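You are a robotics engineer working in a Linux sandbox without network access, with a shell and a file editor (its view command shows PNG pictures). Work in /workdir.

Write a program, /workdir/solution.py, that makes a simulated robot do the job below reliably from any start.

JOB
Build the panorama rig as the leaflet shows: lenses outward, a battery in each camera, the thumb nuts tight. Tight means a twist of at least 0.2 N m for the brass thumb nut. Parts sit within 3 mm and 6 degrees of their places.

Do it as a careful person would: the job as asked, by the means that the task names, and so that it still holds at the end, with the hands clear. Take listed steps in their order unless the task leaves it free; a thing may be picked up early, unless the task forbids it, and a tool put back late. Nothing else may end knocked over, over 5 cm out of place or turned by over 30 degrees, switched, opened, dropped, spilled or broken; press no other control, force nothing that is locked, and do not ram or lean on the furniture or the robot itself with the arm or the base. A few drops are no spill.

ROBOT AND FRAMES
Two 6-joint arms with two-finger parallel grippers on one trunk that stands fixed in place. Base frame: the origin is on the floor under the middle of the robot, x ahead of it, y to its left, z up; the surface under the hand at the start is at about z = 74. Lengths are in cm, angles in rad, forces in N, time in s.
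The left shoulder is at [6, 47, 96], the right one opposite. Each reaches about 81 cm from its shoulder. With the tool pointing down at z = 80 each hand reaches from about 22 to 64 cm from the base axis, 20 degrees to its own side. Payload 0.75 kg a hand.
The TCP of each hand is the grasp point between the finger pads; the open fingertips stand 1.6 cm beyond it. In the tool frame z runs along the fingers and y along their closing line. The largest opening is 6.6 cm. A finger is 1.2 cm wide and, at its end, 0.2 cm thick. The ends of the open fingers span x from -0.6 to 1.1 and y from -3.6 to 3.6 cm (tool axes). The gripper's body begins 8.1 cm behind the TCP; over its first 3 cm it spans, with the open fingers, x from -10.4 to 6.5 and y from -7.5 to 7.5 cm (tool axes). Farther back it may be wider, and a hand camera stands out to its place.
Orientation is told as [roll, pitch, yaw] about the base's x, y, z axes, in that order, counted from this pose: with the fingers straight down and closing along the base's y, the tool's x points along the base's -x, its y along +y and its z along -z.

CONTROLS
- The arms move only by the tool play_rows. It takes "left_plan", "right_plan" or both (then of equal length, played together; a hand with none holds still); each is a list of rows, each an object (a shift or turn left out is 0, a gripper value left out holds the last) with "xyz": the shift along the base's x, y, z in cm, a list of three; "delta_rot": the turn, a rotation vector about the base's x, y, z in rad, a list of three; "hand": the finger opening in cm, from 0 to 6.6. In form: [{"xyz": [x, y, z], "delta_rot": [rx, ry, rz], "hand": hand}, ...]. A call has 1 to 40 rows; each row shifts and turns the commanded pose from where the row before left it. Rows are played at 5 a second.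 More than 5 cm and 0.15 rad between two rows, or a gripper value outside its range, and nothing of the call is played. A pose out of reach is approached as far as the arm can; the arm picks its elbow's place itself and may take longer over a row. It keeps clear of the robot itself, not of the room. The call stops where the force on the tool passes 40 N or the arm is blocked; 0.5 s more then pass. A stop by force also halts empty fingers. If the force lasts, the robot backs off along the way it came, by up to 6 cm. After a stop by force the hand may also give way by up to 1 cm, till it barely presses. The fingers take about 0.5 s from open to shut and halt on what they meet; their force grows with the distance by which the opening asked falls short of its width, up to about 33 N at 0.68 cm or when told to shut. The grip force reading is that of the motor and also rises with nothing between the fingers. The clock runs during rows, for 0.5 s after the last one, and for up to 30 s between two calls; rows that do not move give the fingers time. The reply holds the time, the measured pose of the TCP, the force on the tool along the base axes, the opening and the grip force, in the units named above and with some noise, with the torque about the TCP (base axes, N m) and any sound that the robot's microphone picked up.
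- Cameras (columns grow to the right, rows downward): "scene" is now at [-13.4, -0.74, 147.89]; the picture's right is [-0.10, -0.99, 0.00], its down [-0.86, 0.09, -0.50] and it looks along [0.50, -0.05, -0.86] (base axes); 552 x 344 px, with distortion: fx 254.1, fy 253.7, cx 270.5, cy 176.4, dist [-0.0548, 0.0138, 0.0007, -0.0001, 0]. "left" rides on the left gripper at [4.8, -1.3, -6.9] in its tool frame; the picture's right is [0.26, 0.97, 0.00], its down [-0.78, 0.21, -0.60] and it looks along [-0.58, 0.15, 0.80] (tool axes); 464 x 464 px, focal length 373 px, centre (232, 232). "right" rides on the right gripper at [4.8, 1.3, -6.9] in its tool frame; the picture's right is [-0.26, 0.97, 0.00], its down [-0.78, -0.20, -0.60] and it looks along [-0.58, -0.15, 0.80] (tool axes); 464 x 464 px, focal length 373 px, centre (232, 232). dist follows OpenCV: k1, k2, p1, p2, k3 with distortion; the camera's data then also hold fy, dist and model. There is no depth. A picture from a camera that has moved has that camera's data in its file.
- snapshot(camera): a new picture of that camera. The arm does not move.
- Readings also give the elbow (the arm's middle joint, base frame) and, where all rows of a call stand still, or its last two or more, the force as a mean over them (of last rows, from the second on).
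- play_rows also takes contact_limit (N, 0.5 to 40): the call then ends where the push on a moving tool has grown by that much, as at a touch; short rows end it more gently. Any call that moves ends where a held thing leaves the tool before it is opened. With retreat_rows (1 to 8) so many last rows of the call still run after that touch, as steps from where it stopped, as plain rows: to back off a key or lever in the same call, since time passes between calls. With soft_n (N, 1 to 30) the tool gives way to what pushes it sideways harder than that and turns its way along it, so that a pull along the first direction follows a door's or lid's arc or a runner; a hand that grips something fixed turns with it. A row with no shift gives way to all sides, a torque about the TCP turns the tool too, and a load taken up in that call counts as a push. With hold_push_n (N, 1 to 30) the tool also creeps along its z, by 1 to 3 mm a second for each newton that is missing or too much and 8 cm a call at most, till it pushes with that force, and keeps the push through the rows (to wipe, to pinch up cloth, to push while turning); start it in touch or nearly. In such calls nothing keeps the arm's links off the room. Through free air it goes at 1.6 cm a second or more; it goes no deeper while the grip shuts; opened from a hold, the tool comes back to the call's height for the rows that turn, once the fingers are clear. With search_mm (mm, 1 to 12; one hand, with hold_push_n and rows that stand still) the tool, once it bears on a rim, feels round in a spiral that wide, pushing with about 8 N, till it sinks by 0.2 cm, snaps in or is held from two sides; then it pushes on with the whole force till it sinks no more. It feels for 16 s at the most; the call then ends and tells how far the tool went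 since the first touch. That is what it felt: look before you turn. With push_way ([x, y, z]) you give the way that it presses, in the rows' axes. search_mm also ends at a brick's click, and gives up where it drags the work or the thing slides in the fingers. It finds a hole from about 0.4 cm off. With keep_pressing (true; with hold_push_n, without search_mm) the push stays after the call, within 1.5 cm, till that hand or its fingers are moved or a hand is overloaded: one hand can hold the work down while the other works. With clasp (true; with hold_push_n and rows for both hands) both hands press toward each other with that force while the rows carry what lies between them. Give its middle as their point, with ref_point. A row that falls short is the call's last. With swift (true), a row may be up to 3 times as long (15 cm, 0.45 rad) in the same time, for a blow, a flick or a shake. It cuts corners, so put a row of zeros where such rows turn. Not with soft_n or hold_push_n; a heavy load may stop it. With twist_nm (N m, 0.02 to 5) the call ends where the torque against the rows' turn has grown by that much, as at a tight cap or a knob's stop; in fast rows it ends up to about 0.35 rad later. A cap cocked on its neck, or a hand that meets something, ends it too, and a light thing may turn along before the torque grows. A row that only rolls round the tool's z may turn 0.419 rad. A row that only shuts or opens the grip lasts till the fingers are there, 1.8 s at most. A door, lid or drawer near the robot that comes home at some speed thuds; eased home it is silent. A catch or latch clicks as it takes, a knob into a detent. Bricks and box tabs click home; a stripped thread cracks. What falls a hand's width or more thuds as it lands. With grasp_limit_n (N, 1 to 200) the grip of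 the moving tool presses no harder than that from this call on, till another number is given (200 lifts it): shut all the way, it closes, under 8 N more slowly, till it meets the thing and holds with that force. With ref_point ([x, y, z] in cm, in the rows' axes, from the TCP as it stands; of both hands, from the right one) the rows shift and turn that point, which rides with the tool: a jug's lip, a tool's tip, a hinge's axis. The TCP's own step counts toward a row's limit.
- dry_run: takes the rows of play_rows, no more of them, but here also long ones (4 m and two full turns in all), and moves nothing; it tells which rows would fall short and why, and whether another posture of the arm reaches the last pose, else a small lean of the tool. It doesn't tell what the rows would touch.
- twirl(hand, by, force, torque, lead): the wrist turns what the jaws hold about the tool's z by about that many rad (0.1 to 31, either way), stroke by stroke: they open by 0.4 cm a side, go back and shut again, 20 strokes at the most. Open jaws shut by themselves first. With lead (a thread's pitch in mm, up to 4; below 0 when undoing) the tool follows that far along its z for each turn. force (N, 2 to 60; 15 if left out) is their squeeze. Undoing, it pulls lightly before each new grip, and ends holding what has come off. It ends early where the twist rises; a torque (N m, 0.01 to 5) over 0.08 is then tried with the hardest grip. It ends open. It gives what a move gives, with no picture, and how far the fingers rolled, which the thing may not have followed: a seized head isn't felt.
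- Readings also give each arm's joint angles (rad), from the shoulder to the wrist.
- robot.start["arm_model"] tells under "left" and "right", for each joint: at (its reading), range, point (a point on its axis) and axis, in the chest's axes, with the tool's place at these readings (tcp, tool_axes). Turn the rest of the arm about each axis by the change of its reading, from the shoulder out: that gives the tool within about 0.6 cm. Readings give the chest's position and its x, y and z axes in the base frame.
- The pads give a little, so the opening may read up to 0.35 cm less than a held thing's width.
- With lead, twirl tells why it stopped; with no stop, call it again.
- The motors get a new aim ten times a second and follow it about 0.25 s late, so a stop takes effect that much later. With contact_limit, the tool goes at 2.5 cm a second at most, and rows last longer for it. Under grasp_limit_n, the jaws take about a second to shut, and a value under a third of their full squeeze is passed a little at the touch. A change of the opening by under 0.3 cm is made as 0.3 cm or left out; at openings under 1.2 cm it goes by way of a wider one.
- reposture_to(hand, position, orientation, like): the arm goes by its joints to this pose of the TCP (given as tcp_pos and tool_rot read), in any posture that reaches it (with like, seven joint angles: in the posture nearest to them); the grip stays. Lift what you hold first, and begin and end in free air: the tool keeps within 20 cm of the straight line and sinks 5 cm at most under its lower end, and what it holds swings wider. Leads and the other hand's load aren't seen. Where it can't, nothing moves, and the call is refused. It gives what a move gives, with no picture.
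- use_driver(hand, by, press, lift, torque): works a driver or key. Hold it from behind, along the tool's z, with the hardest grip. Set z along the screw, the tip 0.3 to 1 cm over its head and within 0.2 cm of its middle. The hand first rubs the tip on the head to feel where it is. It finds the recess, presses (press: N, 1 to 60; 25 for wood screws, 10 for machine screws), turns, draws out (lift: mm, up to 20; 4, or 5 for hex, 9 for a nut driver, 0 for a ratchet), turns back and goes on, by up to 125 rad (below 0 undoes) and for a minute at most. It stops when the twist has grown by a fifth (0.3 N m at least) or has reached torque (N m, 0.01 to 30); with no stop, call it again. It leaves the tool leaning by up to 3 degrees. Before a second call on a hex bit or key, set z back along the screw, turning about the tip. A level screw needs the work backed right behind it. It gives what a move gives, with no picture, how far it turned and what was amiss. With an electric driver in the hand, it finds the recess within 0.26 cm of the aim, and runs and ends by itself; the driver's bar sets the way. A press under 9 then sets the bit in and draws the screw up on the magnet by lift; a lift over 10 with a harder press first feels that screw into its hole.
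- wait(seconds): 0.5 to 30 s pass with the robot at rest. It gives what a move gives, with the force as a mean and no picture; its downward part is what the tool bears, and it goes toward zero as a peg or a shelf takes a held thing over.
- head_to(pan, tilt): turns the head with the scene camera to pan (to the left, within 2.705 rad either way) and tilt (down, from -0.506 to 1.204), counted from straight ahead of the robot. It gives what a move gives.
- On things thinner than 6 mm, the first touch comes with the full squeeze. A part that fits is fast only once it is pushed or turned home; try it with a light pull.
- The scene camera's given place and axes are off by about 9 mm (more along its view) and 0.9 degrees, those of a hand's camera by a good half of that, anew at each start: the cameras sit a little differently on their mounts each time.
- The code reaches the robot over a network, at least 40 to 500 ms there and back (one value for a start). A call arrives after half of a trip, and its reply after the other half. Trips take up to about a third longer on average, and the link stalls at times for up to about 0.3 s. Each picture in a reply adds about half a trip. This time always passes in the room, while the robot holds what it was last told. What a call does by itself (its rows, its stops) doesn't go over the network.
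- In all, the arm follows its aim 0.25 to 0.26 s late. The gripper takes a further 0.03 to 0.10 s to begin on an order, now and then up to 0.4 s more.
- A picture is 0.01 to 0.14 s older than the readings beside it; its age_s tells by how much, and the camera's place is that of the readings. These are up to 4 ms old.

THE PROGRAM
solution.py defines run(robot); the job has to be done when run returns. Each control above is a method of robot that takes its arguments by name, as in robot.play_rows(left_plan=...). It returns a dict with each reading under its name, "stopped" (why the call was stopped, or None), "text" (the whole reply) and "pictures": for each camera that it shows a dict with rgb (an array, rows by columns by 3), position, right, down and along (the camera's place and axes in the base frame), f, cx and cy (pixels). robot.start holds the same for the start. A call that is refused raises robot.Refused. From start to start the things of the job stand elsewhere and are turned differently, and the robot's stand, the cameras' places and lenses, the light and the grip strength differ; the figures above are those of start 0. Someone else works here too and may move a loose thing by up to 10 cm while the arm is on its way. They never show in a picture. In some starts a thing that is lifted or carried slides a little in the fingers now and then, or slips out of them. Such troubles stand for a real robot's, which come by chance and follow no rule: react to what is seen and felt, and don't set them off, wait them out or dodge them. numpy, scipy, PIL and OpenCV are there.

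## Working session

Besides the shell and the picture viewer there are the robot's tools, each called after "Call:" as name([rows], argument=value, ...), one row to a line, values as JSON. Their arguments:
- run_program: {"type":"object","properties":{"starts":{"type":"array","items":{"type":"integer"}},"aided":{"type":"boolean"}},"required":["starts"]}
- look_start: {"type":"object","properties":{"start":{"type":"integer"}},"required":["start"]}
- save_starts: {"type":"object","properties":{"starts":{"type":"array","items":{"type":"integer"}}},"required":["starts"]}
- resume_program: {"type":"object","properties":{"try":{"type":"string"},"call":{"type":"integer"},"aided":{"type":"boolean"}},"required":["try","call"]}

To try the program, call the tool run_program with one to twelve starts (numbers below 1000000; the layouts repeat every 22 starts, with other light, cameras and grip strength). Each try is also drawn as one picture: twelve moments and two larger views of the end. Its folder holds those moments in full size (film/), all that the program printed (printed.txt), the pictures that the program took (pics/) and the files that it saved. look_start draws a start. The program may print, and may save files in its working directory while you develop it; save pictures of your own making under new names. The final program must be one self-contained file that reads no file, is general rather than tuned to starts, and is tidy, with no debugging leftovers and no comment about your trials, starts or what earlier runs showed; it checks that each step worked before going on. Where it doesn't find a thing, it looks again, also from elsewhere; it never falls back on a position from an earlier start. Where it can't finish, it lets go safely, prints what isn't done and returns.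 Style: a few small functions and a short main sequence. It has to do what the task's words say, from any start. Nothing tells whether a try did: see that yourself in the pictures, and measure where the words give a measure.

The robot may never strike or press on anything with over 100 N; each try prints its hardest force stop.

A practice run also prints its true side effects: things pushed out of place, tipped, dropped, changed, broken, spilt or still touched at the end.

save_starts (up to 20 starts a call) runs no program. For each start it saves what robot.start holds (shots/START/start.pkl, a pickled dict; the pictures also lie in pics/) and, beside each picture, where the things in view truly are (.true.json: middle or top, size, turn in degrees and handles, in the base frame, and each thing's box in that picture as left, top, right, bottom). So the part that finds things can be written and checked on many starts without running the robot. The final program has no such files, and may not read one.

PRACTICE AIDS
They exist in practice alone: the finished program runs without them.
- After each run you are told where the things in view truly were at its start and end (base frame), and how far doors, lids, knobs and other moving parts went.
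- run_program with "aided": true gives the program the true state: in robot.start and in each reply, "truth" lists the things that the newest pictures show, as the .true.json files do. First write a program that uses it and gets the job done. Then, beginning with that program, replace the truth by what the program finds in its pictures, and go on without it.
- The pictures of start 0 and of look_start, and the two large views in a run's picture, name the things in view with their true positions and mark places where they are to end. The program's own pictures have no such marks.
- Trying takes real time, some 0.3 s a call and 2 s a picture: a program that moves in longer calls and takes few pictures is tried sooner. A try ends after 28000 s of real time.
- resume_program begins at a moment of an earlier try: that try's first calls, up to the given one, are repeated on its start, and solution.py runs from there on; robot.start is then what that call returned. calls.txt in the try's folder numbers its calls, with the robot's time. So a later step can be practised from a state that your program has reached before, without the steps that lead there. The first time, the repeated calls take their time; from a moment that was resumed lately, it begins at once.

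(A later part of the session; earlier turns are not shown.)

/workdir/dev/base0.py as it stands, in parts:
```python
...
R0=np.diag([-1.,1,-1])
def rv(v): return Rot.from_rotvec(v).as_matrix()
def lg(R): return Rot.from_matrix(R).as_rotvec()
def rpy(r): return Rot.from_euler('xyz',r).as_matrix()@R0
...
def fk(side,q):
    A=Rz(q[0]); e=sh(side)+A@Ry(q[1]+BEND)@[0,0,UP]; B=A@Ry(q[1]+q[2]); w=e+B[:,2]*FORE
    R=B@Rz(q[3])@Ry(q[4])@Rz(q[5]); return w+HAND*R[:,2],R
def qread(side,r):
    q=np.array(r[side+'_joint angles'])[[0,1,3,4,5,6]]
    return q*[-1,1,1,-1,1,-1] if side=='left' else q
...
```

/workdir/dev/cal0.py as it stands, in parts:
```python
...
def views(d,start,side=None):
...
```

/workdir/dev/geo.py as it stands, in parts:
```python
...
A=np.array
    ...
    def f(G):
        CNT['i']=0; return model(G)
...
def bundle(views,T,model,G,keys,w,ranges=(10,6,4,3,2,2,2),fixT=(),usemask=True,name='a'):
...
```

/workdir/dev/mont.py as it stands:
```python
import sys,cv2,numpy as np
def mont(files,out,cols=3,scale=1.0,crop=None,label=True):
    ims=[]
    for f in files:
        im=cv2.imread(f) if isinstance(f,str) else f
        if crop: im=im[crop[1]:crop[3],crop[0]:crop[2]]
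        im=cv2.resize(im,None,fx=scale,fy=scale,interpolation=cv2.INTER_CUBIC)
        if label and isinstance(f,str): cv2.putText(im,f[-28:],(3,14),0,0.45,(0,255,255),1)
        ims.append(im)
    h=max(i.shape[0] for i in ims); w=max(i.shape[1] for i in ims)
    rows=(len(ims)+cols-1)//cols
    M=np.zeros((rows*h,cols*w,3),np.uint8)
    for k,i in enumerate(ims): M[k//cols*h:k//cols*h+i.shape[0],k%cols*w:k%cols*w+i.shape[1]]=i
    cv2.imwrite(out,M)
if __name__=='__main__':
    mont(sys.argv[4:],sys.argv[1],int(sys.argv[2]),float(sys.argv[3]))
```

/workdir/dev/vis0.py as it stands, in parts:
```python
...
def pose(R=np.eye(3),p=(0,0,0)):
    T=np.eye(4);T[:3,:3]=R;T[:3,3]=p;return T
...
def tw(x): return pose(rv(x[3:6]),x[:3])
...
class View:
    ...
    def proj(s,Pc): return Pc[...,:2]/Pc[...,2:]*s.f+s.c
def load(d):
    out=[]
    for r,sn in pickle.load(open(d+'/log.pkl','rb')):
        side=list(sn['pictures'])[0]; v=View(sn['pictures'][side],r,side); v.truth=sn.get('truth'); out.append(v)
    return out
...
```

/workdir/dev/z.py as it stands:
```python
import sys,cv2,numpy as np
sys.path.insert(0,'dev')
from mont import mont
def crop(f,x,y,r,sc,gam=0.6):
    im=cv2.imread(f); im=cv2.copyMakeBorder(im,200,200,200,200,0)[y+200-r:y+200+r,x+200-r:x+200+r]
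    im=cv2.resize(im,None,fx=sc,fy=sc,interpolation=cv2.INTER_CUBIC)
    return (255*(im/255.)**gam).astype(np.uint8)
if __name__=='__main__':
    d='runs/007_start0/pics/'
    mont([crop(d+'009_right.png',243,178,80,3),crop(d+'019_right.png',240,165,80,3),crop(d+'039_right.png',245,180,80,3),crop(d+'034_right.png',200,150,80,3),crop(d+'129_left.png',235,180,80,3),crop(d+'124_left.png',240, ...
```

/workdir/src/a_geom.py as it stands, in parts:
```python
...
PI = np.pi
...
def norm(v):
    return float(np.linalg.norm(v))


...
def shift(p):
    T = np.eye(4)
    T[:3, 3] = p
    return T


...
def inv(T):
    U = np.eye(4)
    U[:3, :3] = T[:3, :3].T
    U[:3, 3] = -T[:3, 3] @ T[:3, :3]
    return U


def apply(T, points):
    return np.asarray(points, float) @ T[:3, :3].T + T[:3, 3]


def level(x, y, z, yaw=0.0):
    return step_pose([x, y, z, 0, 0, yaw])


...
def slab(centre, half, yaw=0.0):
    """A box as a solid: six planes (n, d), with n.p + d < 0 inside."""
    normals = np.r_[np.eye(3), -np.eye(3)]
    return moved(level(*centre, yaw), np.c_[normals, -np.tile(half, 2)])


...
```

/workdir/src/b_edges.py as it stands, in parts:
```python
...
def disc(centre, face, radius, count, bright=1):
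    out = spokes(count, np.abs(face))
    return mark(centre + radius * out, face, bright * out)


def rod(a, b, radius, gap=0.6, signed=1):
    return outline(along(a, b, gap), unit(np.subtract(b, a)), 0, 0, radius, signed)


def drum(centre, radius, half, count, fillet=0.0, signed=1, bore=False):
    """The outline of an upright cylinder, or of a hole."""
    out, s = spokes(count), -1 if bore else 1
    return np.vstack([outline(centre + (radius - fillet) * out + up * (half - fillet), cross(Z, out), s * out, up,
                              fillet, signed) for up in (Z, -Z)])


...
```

View /workdir/view/e.png

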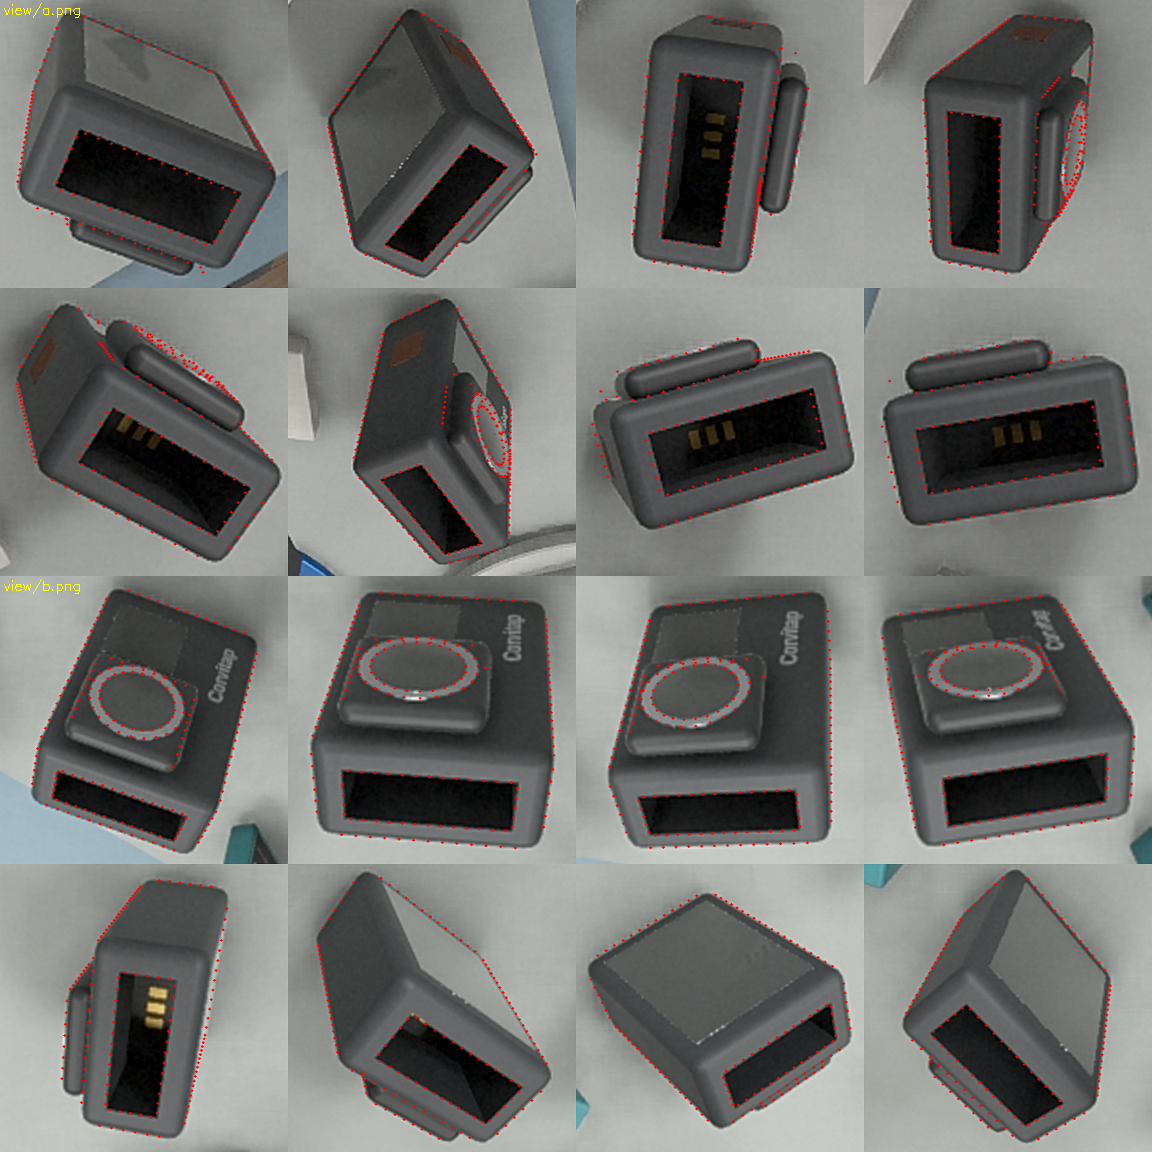

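View /workdir/view/f.png

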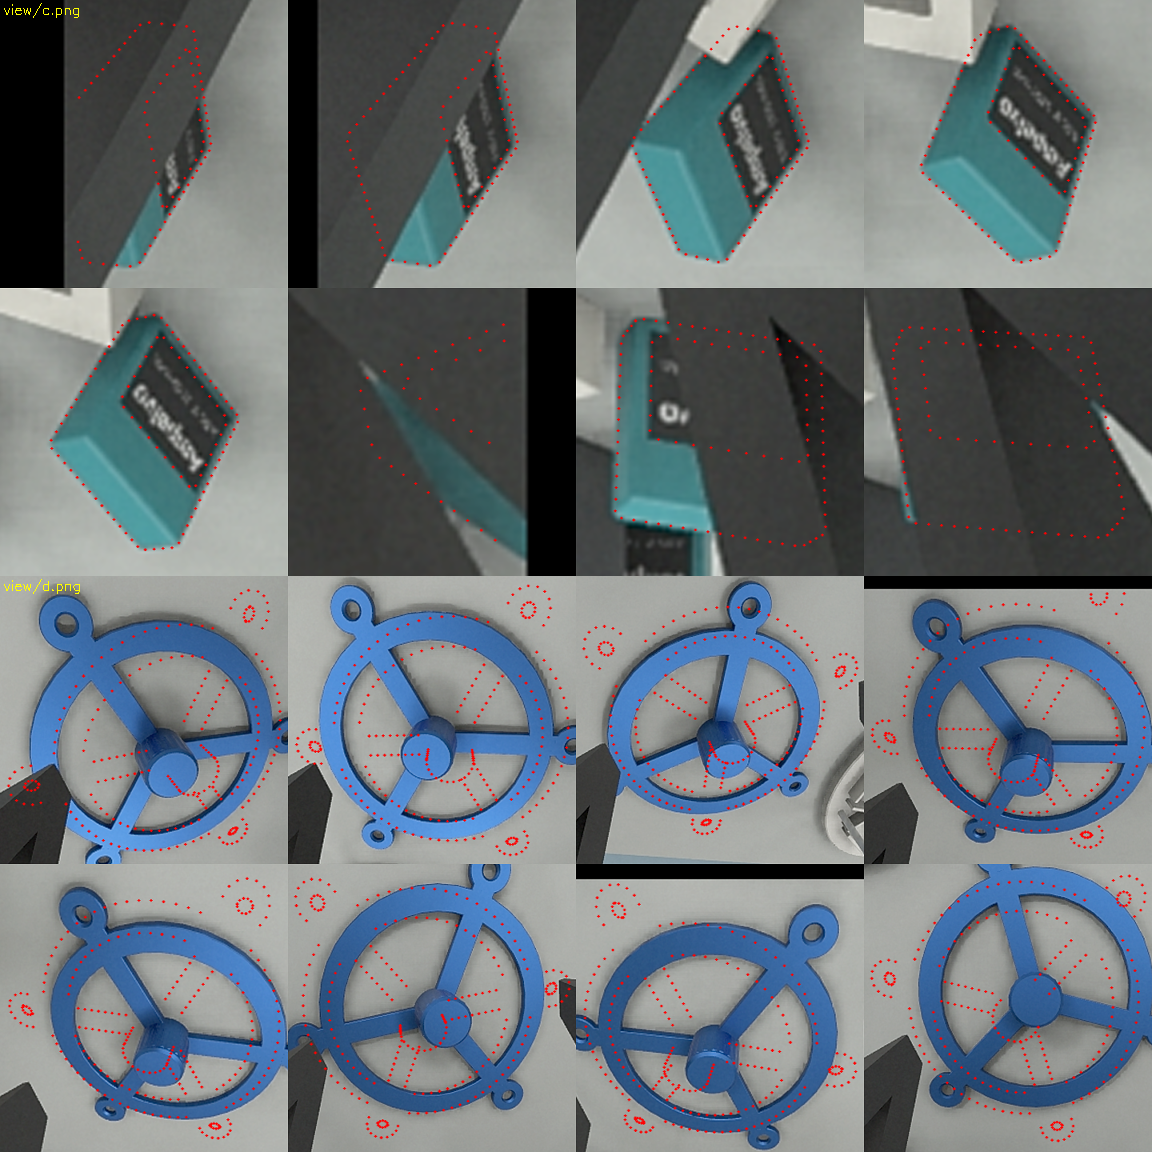

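```bash
cd /workdir && cat > dev/geo2.py <<'E'
from geo import *
import copy
V=cal0.views('runs/007_start0','0'); V8=cal0.views('runs/008_start0','0')
pick=lambda V,a,b,s:[v for v in V if a<=int(v.name.split('/')[-1][:3])<=b and v.side==s]
G=dict(hx=1.25,hy=2.3,hz=3.3,r=.38,ox=0,oy=0,sx=.607,sy=1.66,lx=1.55,ly=.42,lz=1.6,lt=.3,lw=1.35,lh=1.35,lr=.25,gx=1.92,g1=1.15,g0=.93)
al=[]
for vs,p,yw,nm in((pick(V,9,44,'right'),(32.18,-15.93,78.18),122.9,'a'),(pick(V,124,165,'left'),(45.44,22.4,78.14),-72.8,'b')):
    T,_=bundle(vs,level(*p,np.radians(yw)),camera,G,[],(-1/3,)*3,(3,2),name=nm,usemask=False)
    for v in vs: v=copy.copy(v); v.T=inv(T)@v.T; al.append(v)
bundle(al[::2]+al[1::2],np.eye(4),camera,G,list(G),(-1/3,)*3,(4,4,3,2,2),name='a',usemask=False)
G=dict(hx=.55,hy=1.6,hz=1.7,r=.12,lz=-.4,lw=1.3,lh=.95)
for p,yw in(((43.4,10.4),116),((39.8,19.6),48)):
  for w in ((-1,1,0),(-1,0,0)):
    bundle(pick(V8,49,102,'left'),level(*p,76.5,np.radians(yw-90)),battery,G,list(G),w,(6,4,3,2,2),name='c',usemask=True)
G=dict(t=.4,R1=6.5,R0=5.2,re=7.8,e1=1.,e0=.4,sw=.55,kh=2.8,kr=1.2,kf=.1)
bundle(pick(V,52,88,'right'),level(47,-26.6,74.8,np.radians(-48)),plate,G,list(G),(-1,0,1),name='b',usemask=True)
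G=dict(h=1.,R=1.4,f=.1,b=.35)
bundle(pick(V8,7,42,'right'),level(43,-40,74.8),nut,G,list(G),(1,0,-1),(25,15,10,6,4,3,2,2),name='c',usemask=True)
G=dict(R=.7,h=3.75,b=.4,R2=.65)
bundle(pick(V,95,114,'right')+pick(V,9,44,'right'),level(33.5,-23,79.55),tube,G,list(G),(1/3,)*3,(5,4,3,2,2),name='d',usemask=True)
E
python3 dev/geo2.py && python3 dev/mont.py view/e.png 2 .5 view/a.png view/b.png view/c.png view/d.png
```

```text
mad 0.365 pos [ 32.188 -15.934  78.177] rot [  0.023   0.052 123.217] {'hx': 1.25, 'hy': 2.3, 'hz': 3.3, 'r': 0.38, 'ox': 0.0, 'oy': 0.0, 'sx': 0.607, 'sy': 1.66, 'lx': 1.55, 'ly': 0.42, 'lz': 1.6, 'lt': 0.3, 'lw': 1.35, 'lh': 1.35, 'lr': 0.25, 'gx': 1.92, 'g1': 1.15, 'g0': 0.93}
mad 0.301 pos [45.441 22.401 78.155] rot [  0.217   0.141 -72.989] {'hx': 1.25, 'hy': 2.3, 'hz': 3.3, 'r': 0.38, 'ox': 0.0, 'oy': 0.0, 'sx': 0.607, 'sy': 1.66, 'lx': 1.55, 'ly': 0.42, 'lz': 1.6, 'lt': 0.3, 'lw': 1.35, 'lh': 1.35, 'lr': 0.25, 'gx': 1.92, 'g1': 1.15, 'g0': 0.93}
mad 0.280 pos [ 0.001  0.001 -0.009] rot [0.017 0.032 0.096] {'hx': 1.247, 'hy': 2.301, 'hz': 3.319, 'r': 0.379, 'ox': -0.004, 'oy': -0.0, 'sx': 0.607, 'sy': 1.661, 'lx': 1.544, 'ly': 0.402, 'lz': 1.542, 'lt': 0.301, 'lw': 1.328, 'lh': 1.313, 'lr': 0.233, 'gx': 1.898, 'g1': 1.159, 'g0': 0.93}
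mad 0.240 pos [43.547 10.395 76.488] rot [ 0.629  0.252 25.999] {'hx': 0.528, 'hy': 1.572, 'hz': 1.7, 'r': 0.119, 'lz': -0.463, 'lw': 1.312, 'lh': 0.964}
mad 0.211 pos [43.548 10.382 76.484] rot [ 0.416  0.163 25.654] {'hx': 0.547, 'hy': 1.608, 'hz': 1.725, 'r': 0.176, 'lz': -0.373, 'lw': 1.148, 'lh': 0.566}
mad 0.170 pos [39.926 19.628 76.503] rot [  0.056  -0.089 -42.068] {'hx': 0.544, 'hy': 1.583, 'hz': 1.739, 'r': 0.134, 'lz': -0.374, 'lw': 1.349, 'lh': 0.941}
mad 0.188 pos [39.924 19.626 76.574] rot [  0.24    0.109 -42.132] {'hx': 0.549, 'hy': 1.603, 'hz': 1.704, 'r': 0.165, 'lz': -0.405, 'lw': 1.138, 'lh': 0.588}
mad 0.110 pos [ 47.093 -26.661  75.268] rot [  0.321  -0.101 -48.156] {'t': 0.055, 'R1': 6.522, 'R0': 5.077, 're': 7.408, 'e1': 0.911, 'e0': 0.306, 'sw': 0.595, 'kh': 2.4, 'kr': 1.2, 'kf': 0.149}
mad 0.316 pos [ 42.864 -40.793  75.33 ] rot [  0.17    0.016 112.967] {'h': 0.962, 'R': 1.299, 'f': 0.046, 'b': 0.337}
mad 0.549 pos [ 33.534 -23.05   79.425] rot [-0.41   0.048  1.859] {'R': 0.701, 'h': 3.832, 'b': 0.388, 'R2': 0.676}
```

View /workdir/view/e.png

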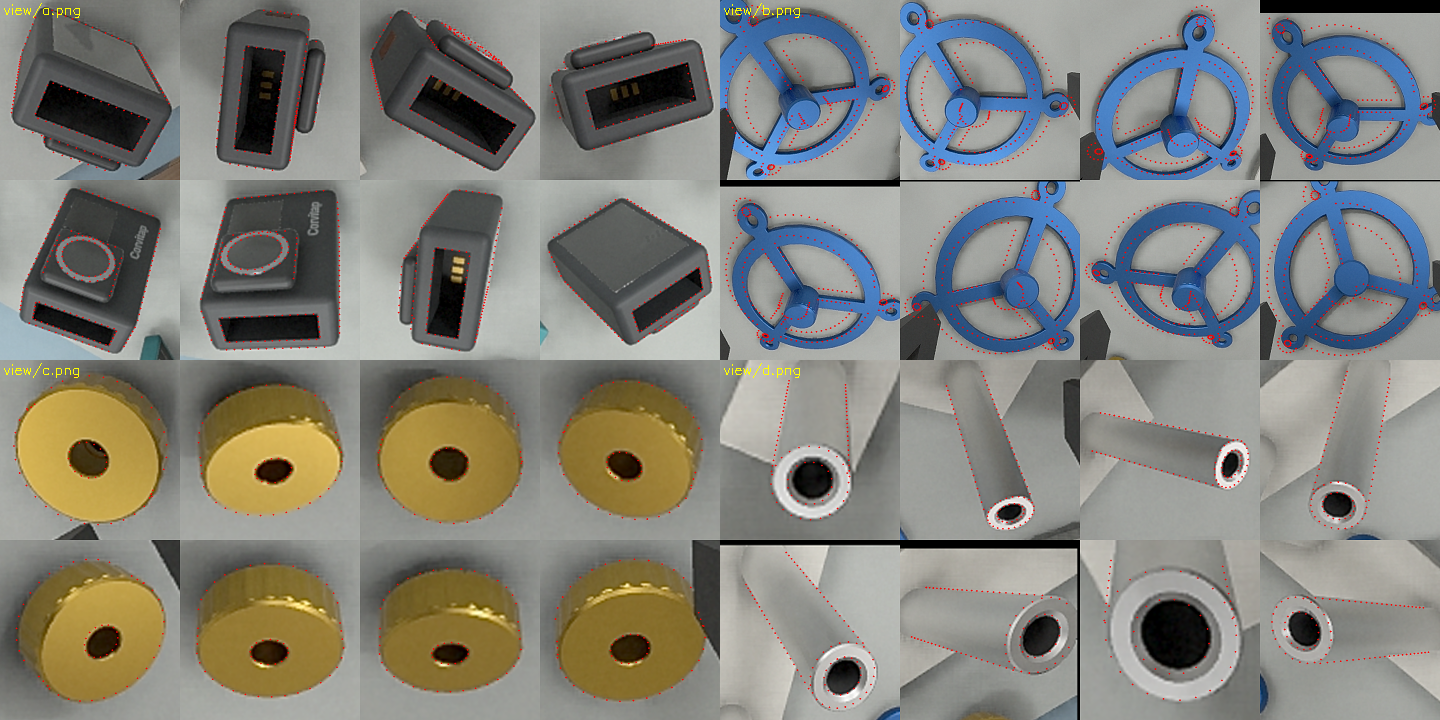

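```bash
cd /workdir && cat > dev/geo3.py <<'E'
from geo import *
from z import crop
V=cal0.views('runs/007_start0','0'); V8=cal0.views('runs/008_start0','0')
pick=lambda V,a,b,s:[v for v in V if a<=int(v.name.split('/')[-1][:3])<=b and v.side==s]
def rect(vs,T,h,r,n=480):
    g=np.linspace(-r,r,n); P=np.stack([*np.meshgrid(g,-g),np.full((n,n),h)],-1); o=[]
    for v in vs:
        u=v.proj(apply(inv(v.T)@T,P)).astype(np.float32); im=cv2.remap(v.rgb[...,::-1].copy(),u,None,cv2.INTER_LINEAR).astype(float); m=cv2.remap((~v.mask).astype(np.uint8),u,None,0); im[m==0]=np.nan; o.append(im)
    im=np.nan_to_num(np.nanmedian(o,0)).astype(np.uint8).copy()
    for k in range(-int(r),int(r)+1):
        p=int((k+r)/2/r*(n-1)); cv2.line(im,(p,n//2-4),(p,n//2+4),(0,0,255)); cv2.line(im,(n//2-4,p),(n//2+4,p),(0,0,255))
    return im
ims=[rect(pick(V,52,88,'right'),level(47.1,-26.65,74.8,np.radians(-48)),.5,10),rect(pick(V8,49,102,'left'),level(33.9,17.2,74.8),2.,12),rect(pick(V,9,114,'right'),level(33.5,-28,74.8),1.,12)]
best=[]
for v in V+V8:
    for c in((42.86,-40.8,75.6),(28,-23.7,75.6),(60.5,-43,75.6)):
        Pc=apply(inv(v.T),c); u=v.proj(Pc); d=v.T[:3,3]-c
        if Pc[2]>0 and (u>20).all() and (u<440).all() and not v.mask[int(u[1]),int(u[0])]: best.append((d[2]/norm(d)+norm(d)/150,v.name,u,Pc[2]))
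best.sort(key=lambda b:b[0])
for b in best[:6]: r=int(900/b[3]); ims.append(cv2.resize(crop(b[1],int(b[2][0]),int(b[2][1]),r,1,.8),(240,240),interpolation=cv2.INTER_CUBIC))
cv2.imwrite('view/a.png',np.vstack([np.hstack(ims[:3]),np.hstack(ims[3:])]))
E
python3 dev/geo3.py 2>&1 | tail -3
```

```text
    im=cv2.resize(im,None,fx=sc,fy=sc,interpolation=cv2.INTER_CUBIC)
cv2.error: OpenCV(4.12.0) /io/opencv/modules/imgproc/src/resize.cpp:4208: error: (-215:Assertion failed) !ssize.empty() in function 'resize'
```

View /workdir/view/a.png

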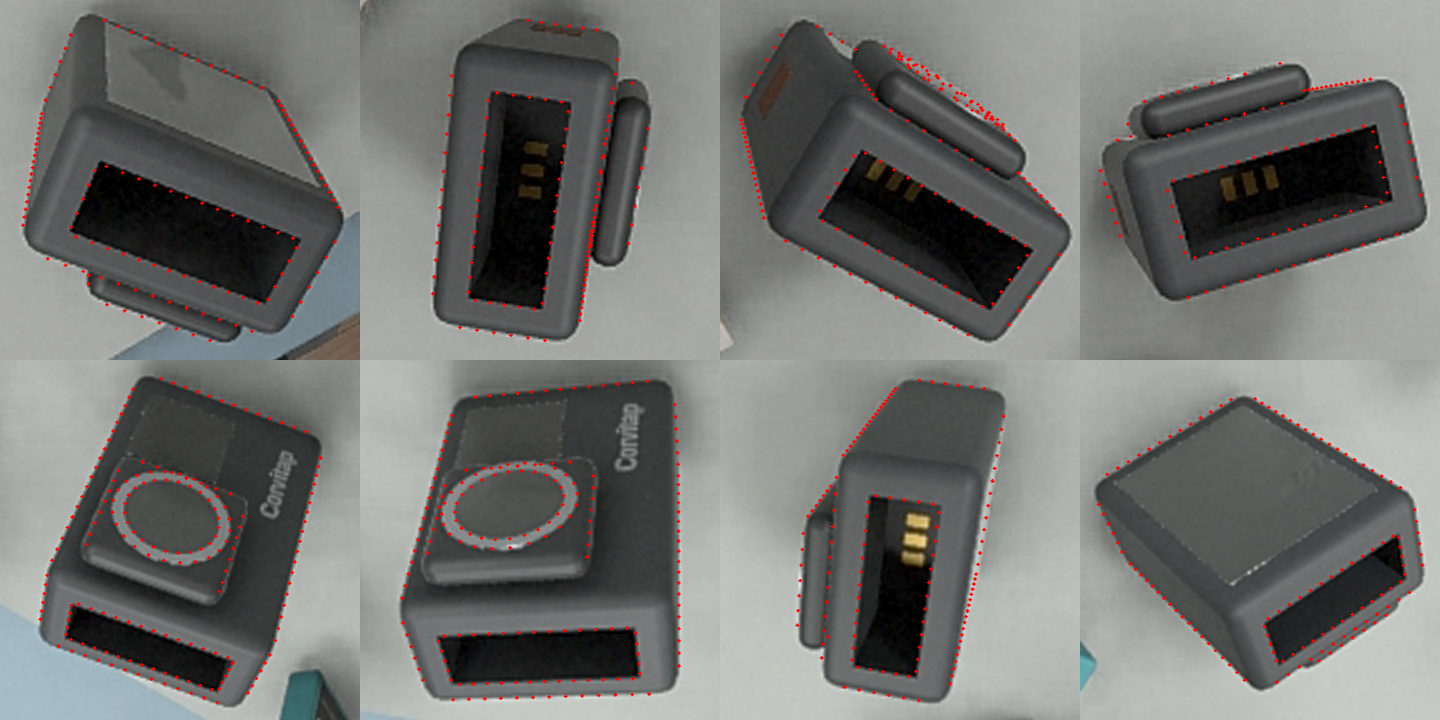

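```bash
cd /workdir && rm view/a.png && sed -i 's/if Pc\[2\]>0 and/if Pc[2]>8 and/' dev/geo3.py && python3 dev/geo3.py 2>&1 | grep -v Warn | tail -3
```

```text
    im=cv2.resize(im,None,fx=sc,fy=sc,interpolation=cv2.INTER_CUBIC)
cv2.error: OpenCV(4.12.0) /io/opencv/modules/imgproc/src/resize.cpp:4208: error: (-215:Assertion failed) !ssize.empty() in function 'resize'
```

View /workdir/view/a.png

```text
The path /workdir/view/a.png does not exist. Please provide a valid path.
```

```bash
cd /workdir && python3 dev/geo3.py 2>&1 | grep -v Warn | head -20; grep -n "best.append" dev/geo3.py | cut -c1-150
```

```text
  im=np.nan_to_num(np.nanmedian(o,0)).astype(np.uint8).copy()
Traceback (most recent call last):
  File "/workdir/dev/geo3.py", line 20, in <module>
    for b in best[:6]: r=int(900/b[3]); ims.append(cv2.resize(crop(b[1],int(b[2][0]),int(b[2][1]),r,1,.8),(240,240),interpolation=cv2.INTER_CUBIC))
                                                              ~~~~^^^^^^^^^^^^^^^^^^^^^^^^^^^^^^^^^^^^^^^
  File "/workdir/dev/z.py", line 6, in crop
    im=cv2.resize(im,None,fx=sc,fy=sc,interpolation=cv2.INTER_CUBIC)
cv2.error: OpenCV(4.12.0) /io/opencv/modules/imgproc/src/resize.cpp:4208: error: (-215:Assertion failed) !ssize.empty() in function 'resize'

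18:        if Pc[2]>8 and (u>20).all() and (u<440).all() and not v.mask[int(u[1]),int(u[0])]: best.append((d[2]/norm(d)+norm(d)/150,v.name,u,Pc[2]))
```

```bash
cd /workdir && sed -i "s/crop(b\[1\],/crop(b[1][:-4]+'png',/" dev/geo3.py && python3 dev/geo3.py 2>&1 | grep -v Warn | tail -3; ls view/a.png
```

```text
  im=np.nan_to_num(np.nanmedian(o,0)).astype(np.uint8).copy()
view/a.png
```

View /workdir/view/a.png

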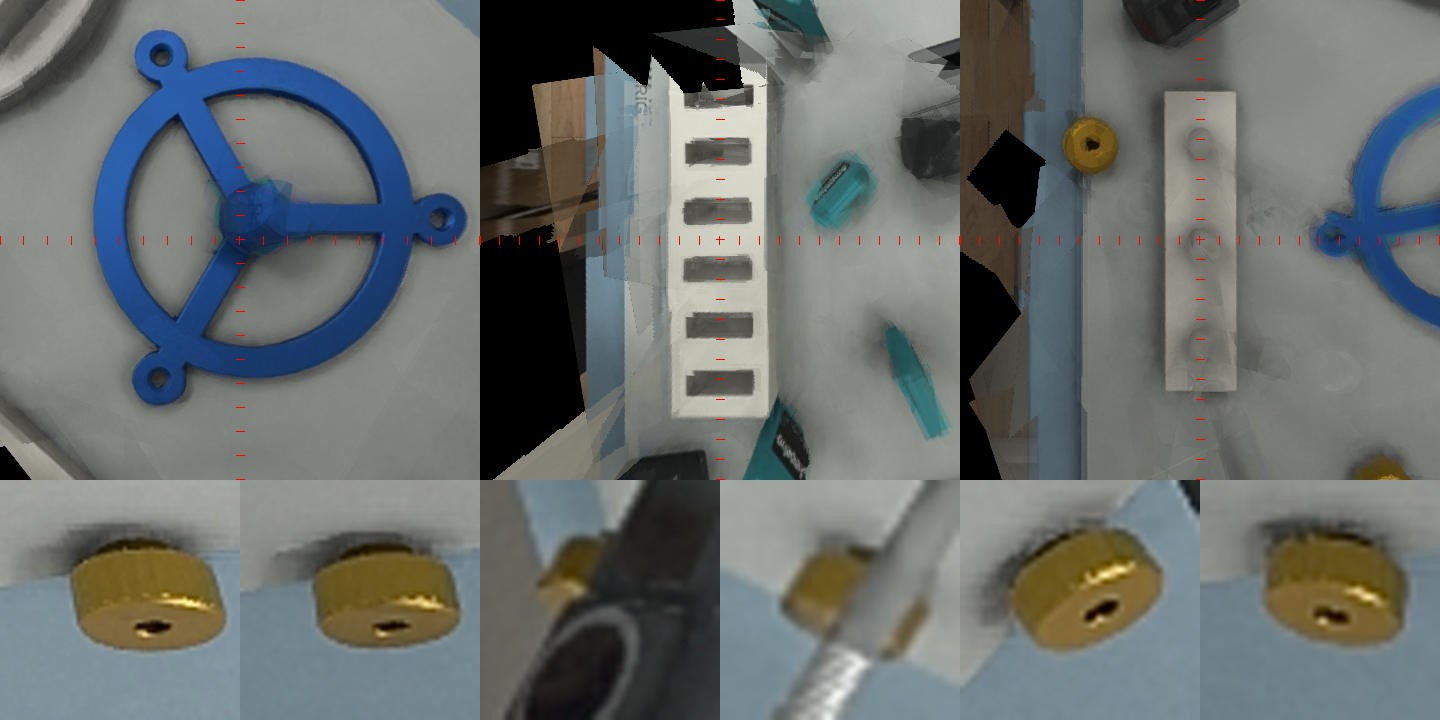

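```bash
cd /workdir && cat > dev/geo2.py <<'E'
from geo import *
V=cal0.views('runs/007_start0','0'); V8=cal0.views('runs/008_start0','0')
pick=lambda V,a,b,s:[v for v in V if a<=int(v.name.split('/')[-1][:3])<=b and v.side==s]
G=dict(t=.45,R1=6.6,R0=5.4,re=7.8,e1=1.1,e0=.4,sw=.58,kh=2.8,kr=1.2,kf=.15)
bundle(pick(V,52,88,'right'),level(47.1,-26.65,74.8,np.radians(-48))@shift((.55,.92,0)),plate,G,list(G),(-1,0,1),(6,4,3,2,2),name='a',usemask=True)
G=dict(h=2,hx=2.45,hy=8.9,ox=0,p=2.88,sx=1.7,sy=.65)
bundle(pick(V8,49,102,'left')[2:],level(33.9,17.2,74.8),tray,G,list(G),(1/3,)*3,(6,4,3,2,2),name='b',fixT=(2,))
G=dict(h=1,hx=1.8,hy=7.5)
bundle(pick(V,9,114,'right'),level(33.5,-28,74.8),stand,G,list(G),(1/3,)*3,(6,4,3,2,2),name='c',fixT=(2,))
def nut2(G):
    return np.vstack([drum(Z*(1.5-G['h']/2),G['R'],G['h']/2,32,.06),rod(Z*.7,Z*1.3,G['R'],.2),disc(Z*1.5,Z,G['b'],16,-1),drum(Z*.25,G['c'],.25,32)[64:]]),A([slab((0,0,1),(1.1,.6,.45),k*PI/4) for k in range(4)])
G=dict(h=.97,R=1.3,b=.337,c=1.)
bundle([v for v in V+V8 if v.side=='right' and '000_' not in v.name],level(42.86,-40.8,74.8),nut2,G,list(G),(1,0,-1),(3,2,2),name='d',usemask=True)
E
python3 dev/geo2.py && python3 dev/mont.py view/e.png 2 .5 view/a.png view/b.png view/c.png view/d.png; python3 - <<'E'
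import sys; sys.path.insert(0,'/workdir/dev')
from mont import mont
mont([f'/workdir/shots/{s}/pics/000_scene.png' for s in (1,2,3,4,6,7,9,10,12,13,16,19)],'/workdir/view/f.png',3,1.3,(90,0,450,230))
E
```

```text
mad 0.407 pos [ 48.166 -26.459  75.262] rot [  0.136  -0.001 -48.362] {'t': 0.038, 'R1': 6.674, 'R0': 5.399, 're': 7.79, 'e1': 1.085, 'e0': 0.417, 'sw': 0.594, 'kh': 2.455, 'kr': 1.379, 'kf': 0.435}
mad 0.209 pos [33.59  17.023 74.8  ] rot [ 0.403 -0.001 -0.036] {'h': 1.588, 'hx': 2.509, 'hy': 9.333, 'ox': 0.001, 'p': 3.018, 'sx': 1.743, 'sy': 0.683}
mad 0.310 pos [ 33.524 -28.059  74.8  ] rot [-0.151  0.517  0.092] {'h': 1.008, 'hx': 1.789, 'hy': 7.496}
mad 0.424 pos [ 42.882 -40.801  74.767] rot [-0.22   0.052 28.459] {'h': 0.989, 'R': 1.296, 'b': 0.333, 'c': 0.931}
```

View /workdir/view/f.png

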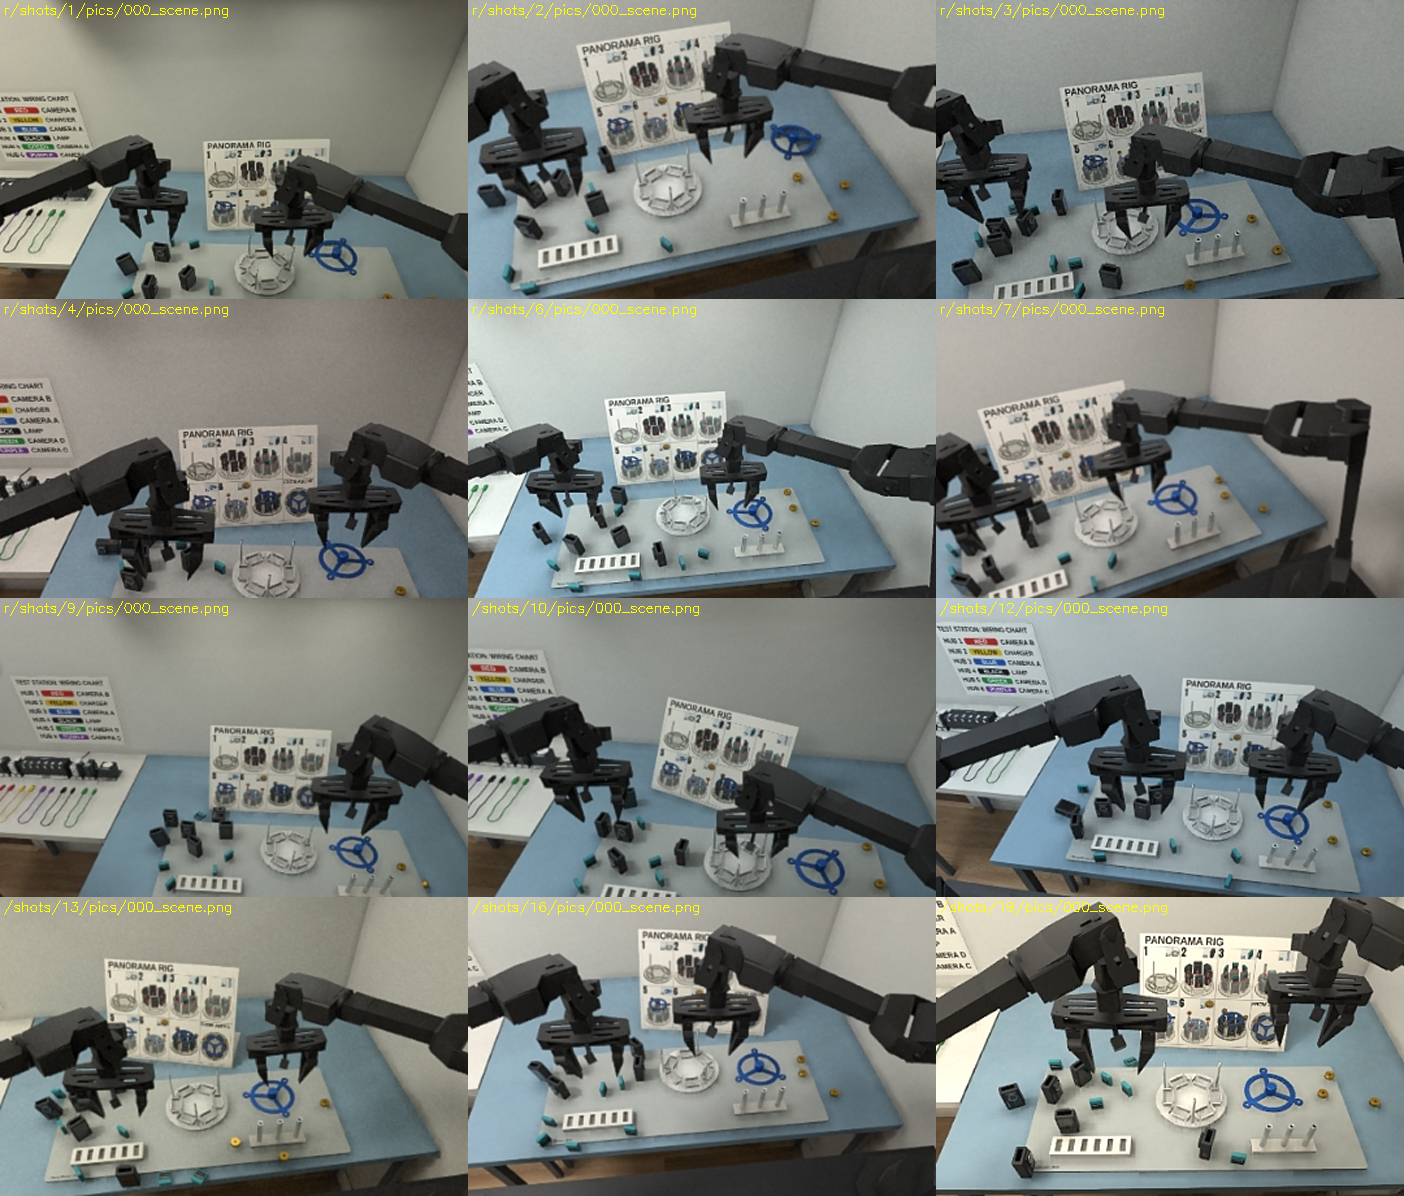

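```bash
cd /workdir && cat runs/007_start0/pics/019_right.json | head -c 900; echo; python3 - <<'E'
import sys; sys.path.insert(0,'dev')
from vis0 import *
D=pickle.load(open('dev/calib.pkl','rb'))
for d in D:
    for side in('left','right'):
        M=[inv(x['tool'])@x['T0'] for x in D[d] if x['side']==side]
        P=np.array([m[:3,3] for m in M]); W=np.array([lg(m[:3,:3]@M[0][:3,:3].T) for m in M])
        print(d,side,len(M),P.mean(0),P.std(0),W.std(0)*1e3, lg(M[0][:3,:3]))
E
cat runs/007_start0/calls.txt | head -8 | cut -c1-260; cat dev/k2.py | head -30
```

```text
{"position": [28.65, -17.32, 96.62], "right": [-0.6225, 0.7821, -0.029], "down": [0.7278, 0.5921, 0.3463], "along": [0.288, 0.1945, -0.9377], "f": 372.7, "cx": 232.0, "cy": 232.0, "age_s": 0.043}
0 left 14 [ 4.724 -1.276 -6.915] [0.024 0.039 0.016] [1.041 0.537 0.599] [-0.544 -0.417  1.266]
0 right 61 [ 4.788  1.232 -7.005] [0.046 0.048 0.019] [0.897 0.984 0.758] [-0.448 -0.584  1.761]
15 left 14 [ 4.808 -1.218 -6.961] [0.026 0.019 0.016] [0.863 0.685 0.594] [-0.545 -0.419  1.263]
15 right 61 [ 4.751  1.284 -6.991] [0.049 0.049 0.024] [0.857 0.824 0.588] [-0.448 -0.581  1.758]
18 left 14 [ 4.722 -1.236 -6.924] [0.032 0.036 0.013] [0.727 0.487 0.627] [-0.543 -0.418  1.264]
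18 right 61 [ 4.764  1.234 -7.005] [0.048 0.053 0.024] [0.807 0.695 0.631] [-0.448 -0.584  1.76 ]
1 5.4 s play_rows
2 10.2 s play_rows
3 11.4 s play_rows
4 18.8 s play_rows
5 20.4 s play_rows
6 20.5 s snapshot
7 22.2 s play_rows
8 26.2 s play_rows
from vis0 import *
D=pickle.load(open('dev/calib.pkl','rb'))
for d in D:
    side='right'
    L=[x for x in D[d] if x['side']==side]
    M0=np.mean([inv(x['tool'])@x['T0'] for x in L],0); U,_,V=np.linalg.svd(M0[:3,:3]); M0[:3,:3]=U@V
    Q=np.array([ik(side,x['tool'][:3,3],x['tool'][:3,:3]) for x in L])
    Tc=[x['B']@inv(x['T']) for x in L]
    def res(p,mode):
        o=[]
        for q,T in zip(Q,Tc):
            dq=p[:6].copy(); k=12
            P=pose(*fk(side,q+dq)[::-1])
            if mode&1: P[:3,3]+=p[12:15]
            if mode&2:
                g=P[:3,:3].T@[0,0,-1]; P=P@tw(np.r_[0,0,0,np.cross(p[15:18],g)])
            if mode&4: P=pose(p=sh(side))@tw(np.r_[0,0,0,p[18:20],0])@pose(p=-sh(side))@P
            P=P@tw(p[6:12])
            E=inv(P)@(T@inv(M0)); o.append(np.r_[P[:3,:3]@E[:3,3],20*P[:3,:3]@lg(E[:3,:3])])
        return np.r_[np.ravel(o),p[:6]*.5,p[6:9]*.02,p[9:12]*2,p[12:]*.1]
    for mode in(0,1,3,5,7):
        s=least_squares(res,np.zeros(20),args=(mode,)); e=s.fun[:-20].reshape(-1,6)
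        print(d,mode,'dq',np.degrees(s.x[:6]).round(1),'m',s.x[6:9].round(2),s.x[12:15].round(2),np.degrees(s.x[15:]).round(1),'rms',e[:,:3].std(0).round(3),np.degrees(e[:,3:].std(0)/20).round(2))
        if mode==1 and d=='0':
            for q,x in list(zip(Q,e))[::3]: print('    ',q.round(2),(x[:3]*10).round(2),np.degrees(x[3:]/20).round(2))
```

```bash
cd /workdir && python3 - <<'E'
import sys; sys.path.insert(0,'dev')
from vis0 import *
for side in('left','right'):
    L=[]
    for s in range(20):
        r=pickle.load(open(f'shots/{s}/start.pkl','rb')); v=View(r['pictures'][side],r,side); M=inv(v.tool)@v.T0; L.append(np.r_[M[:3,3],lg(M[:3,:3])])
    L=np.array(L); print(side); print(L.round(4)[[0,1,2,3,9,13,15,18]]); print('median',np.median(L,0).round(4).tolist(),np.median(np.abs(L-np.median(L,0)),0).round(4))
r=pickle.load(open(f'shots/0/start.pkl','rb')); print(r['arm_model']['right'] if len(str(r['arm_model']['right']))<1500 else '')
E
```

```text
left
[[ 4.753 -1.333 -6.931 -0.545 -0.418  1.266]
 [ 4.768 -1.322 -6.934 -0.544 -0.418  1.264]
 [ 4.724 -1.216 -6.956 -0.543 -0.419  1.266]
 [ 4.72  -1.267 -6.954 -0.543 -0.421  1.264]
 [ 4.824 -1.305 -6.942 -0.544 -0.418  1.265]
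 [ 4.432 -1.147 -6.385 -0.544 -0.419  1.262]
 [ 4.8   -1.212 -6.922 -0.545 -0.418  1.262]
 [ 4.712 -1.245 -6.924 -0.544 -0.418  1.264]]
median [4.7709, -1.2664, -6.9326, -0.5439, -0.4182, 1.264] [0.047 0.048 0.012 0.001 0.001 0.001]
right
[[ 4.739  1.191 -7.011 -0.448 -0.581  1.761]
 [ 4.769  1.197 -7.007 -0.449 -0.581  1.76 ]
 [ 4.725  1.315 -6.994 -0.448 -0.584  1.76 ]
 [ 4.758  1.23  -6.979 -0.448 -0.586  1.76 ]
 [ 4.817  1.222 -6.973 -0.448 -0.58   1.759]
 [ 4.812  1.267 -6.973 -0.45  -0.583  1.757]
 [ 4.768  1.349 -7.005 -0.449 -0.583  1.757]
 [ 4.713  1.249 -7.017 -0.448 -0.582  1.76 ]]
median [4.7602, 1.2724, -6.9962, -0.448, -0.5821, 1.7595] [0.034 0.038 0.011 0.001 0.001 0.001]
{'at': [0.86935, 0.07156, 0.0, 1.41197, 0.0007, 1.67726, 0.86464], 'range': [[-3.05433, 3.05433], [-1.81514, 1.22173], [0.0, 0.0], [0.03491, 3.10669], [-3.05433, 3.05433], [-1.8326, 2.19911], [-3.05433, 3.05433]], 'point': [[6.0, -47.0, -4.81], [6.0, -47.0, 0.0], [6.0, -47.0, 0.0], [11.22, -40.82, 29.5], [24.07, -25.6, 31.24], [30.5, -17.99, 32.11], [30.37, -18.14, 21.64]], 'axis': [[0.0, 0.0, 1.0], [-0.764, 0.6453, 0.0], [0.0, 0.0, 0.0], [-0.764, 0.6453, 0.0], [0.6428, 0.7611, 0.0872], [-0.764, 0.6452, 0.0007], [-0.0128, -0.0142, -0.9998]], 'slides': [False, False, False, False, False, False, False], 'tcp': [30.25, -18.27, 12.14], 'tool_axes': [[-0.9999, -0.004, 0.0121], [-0.0041, 0.9999, -0.0141], [-0.012, -0.0142, -0.9998]]}
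```

```bash
cd /workdir && python3 - <<'E'
import sys; sys.path.insert(0,'dev')
from vis0 import *
D=pickle.load(open('dev/calib.pkl','rb'))
for d in D:
    for side in('left','right'):
        L=[x for x in D[d] if x['side']==side]
        def res(p): 
            o=[]
            for x in L:
                P=pose(p=p[6:9])@x['tool']; P[:3,:3]=rv(p[9:12])@P[:3,:3]
                E=P@tw(p[:6]); o.append(np.r_[E[:3,3]-x['T0'][:3,3],10*lg(E[:3,:3]@x['T0'][:3,:3].T)])
            return np.r_[np.ravel(o),p[6:]*.1]
        M=inv(L[0]['tool'])@L[0]['T0']; s=least_squares(res,np.r_[M[:3,3],lg(M[:3,:3]),np.zeros(6)])
        print(d,side,s.x.round(4),s.fun[:-6].reshape(-1,6).std(0))
E
python3 - <<'E'
import sys; sys.path.insert(0,'/workdir/dev')
from vis0 import *
for d in ('006_start0','006_start15'):
  log=pickle.load(open(f'/workdir/runs/{d}/log.pkl','rb'))
  for side in ('left','right'):
    E=[];F=[]
    for r,sn in log:
        if side not in sn['pictures']: continue
        p,R=fk(side,qread(side,r)); E.append(np.r_[np.array(r[side+'_tcp_pos'])-p,lg(rpy(r[side+'_tool_rot'])@R.T)*1e3])
    print(d,side,np.mean(E,0),np.std(E,0))
print(r['right_joint angles'],r['right_tcp_pos'],r['right_tool_rot'],r['right_opening'])
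E
```

```text
0 left [ 4.788 -1.283 -6.969 -0.545 -0.418  1.261  0.047 -0.06  -0.044  0.002  0.    -0.004] [0.017 0.022 0.016 0.007 0.005 0.005]
0 right [ 4.778  1.266 -6.93  -0.448 -0.583  1.76   0.026 -0.058  0.075  0.001  0.     0.   ] [0.014 0.018 0.018 0.006 0.007 0.007]
15 left [ 4.779 -1.256 -6.951 -0.544 -0.418  1.261  0.007  0.05   0.001  0.    -0.002 -0.001] [0.015 0.017 0.016 0.007 0.007 0.005]
15 right [ 4.779  1.268 -6.937 -0.448 -0.583  1.759  0.028  0.064  0.067 -0.    -0.001  0.002] [0.018 0.017 0.016 0.006 0.006 0.006]
18 left [ 4.781 -1.282 -6.92  -0.544 -0.419  1.264  0.08   0.014  0.004  0.001  0.001  0.   ] [0.017 0.018 0.012 0.005 0.005 0.006]
18 right [ 4.783  1.267 -6.965 -0.448 -0.583  1.759  0.066 -0.029  0.045  0.     0.001 -0.   ] [0.015 0.014 0.02  0.008 0.006 0.006]
006_start0 left [-0.024  0.027  0.007 -0.507 -0.111  0.559] [0.03  0.025 0.038 0.895 0.716 1.048]
006_start0 right [-0.026 -0.026  0.024  0.356  0.001 -0.928] [0.026 0.027 0.044 1.271 1.074 0.946]
006_start15 left [-0.02   0.041  0.018  0.073 -0.404  0.47 ] [0.03  0.036 0.027 1.407 0.556 1.115]
006_start15 right [-0.033 -0.022  0.027  0.466 -0.142 -0.741] [0.028 0.024 0.045 1.1   1.124 0.924]
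[0.265, -0.356, 0.0, 1.986, 0.01, 1.506, 0.265] [30.25, -40.23, 104.47] [0.011, -0.003, -0.004] 6.59
```

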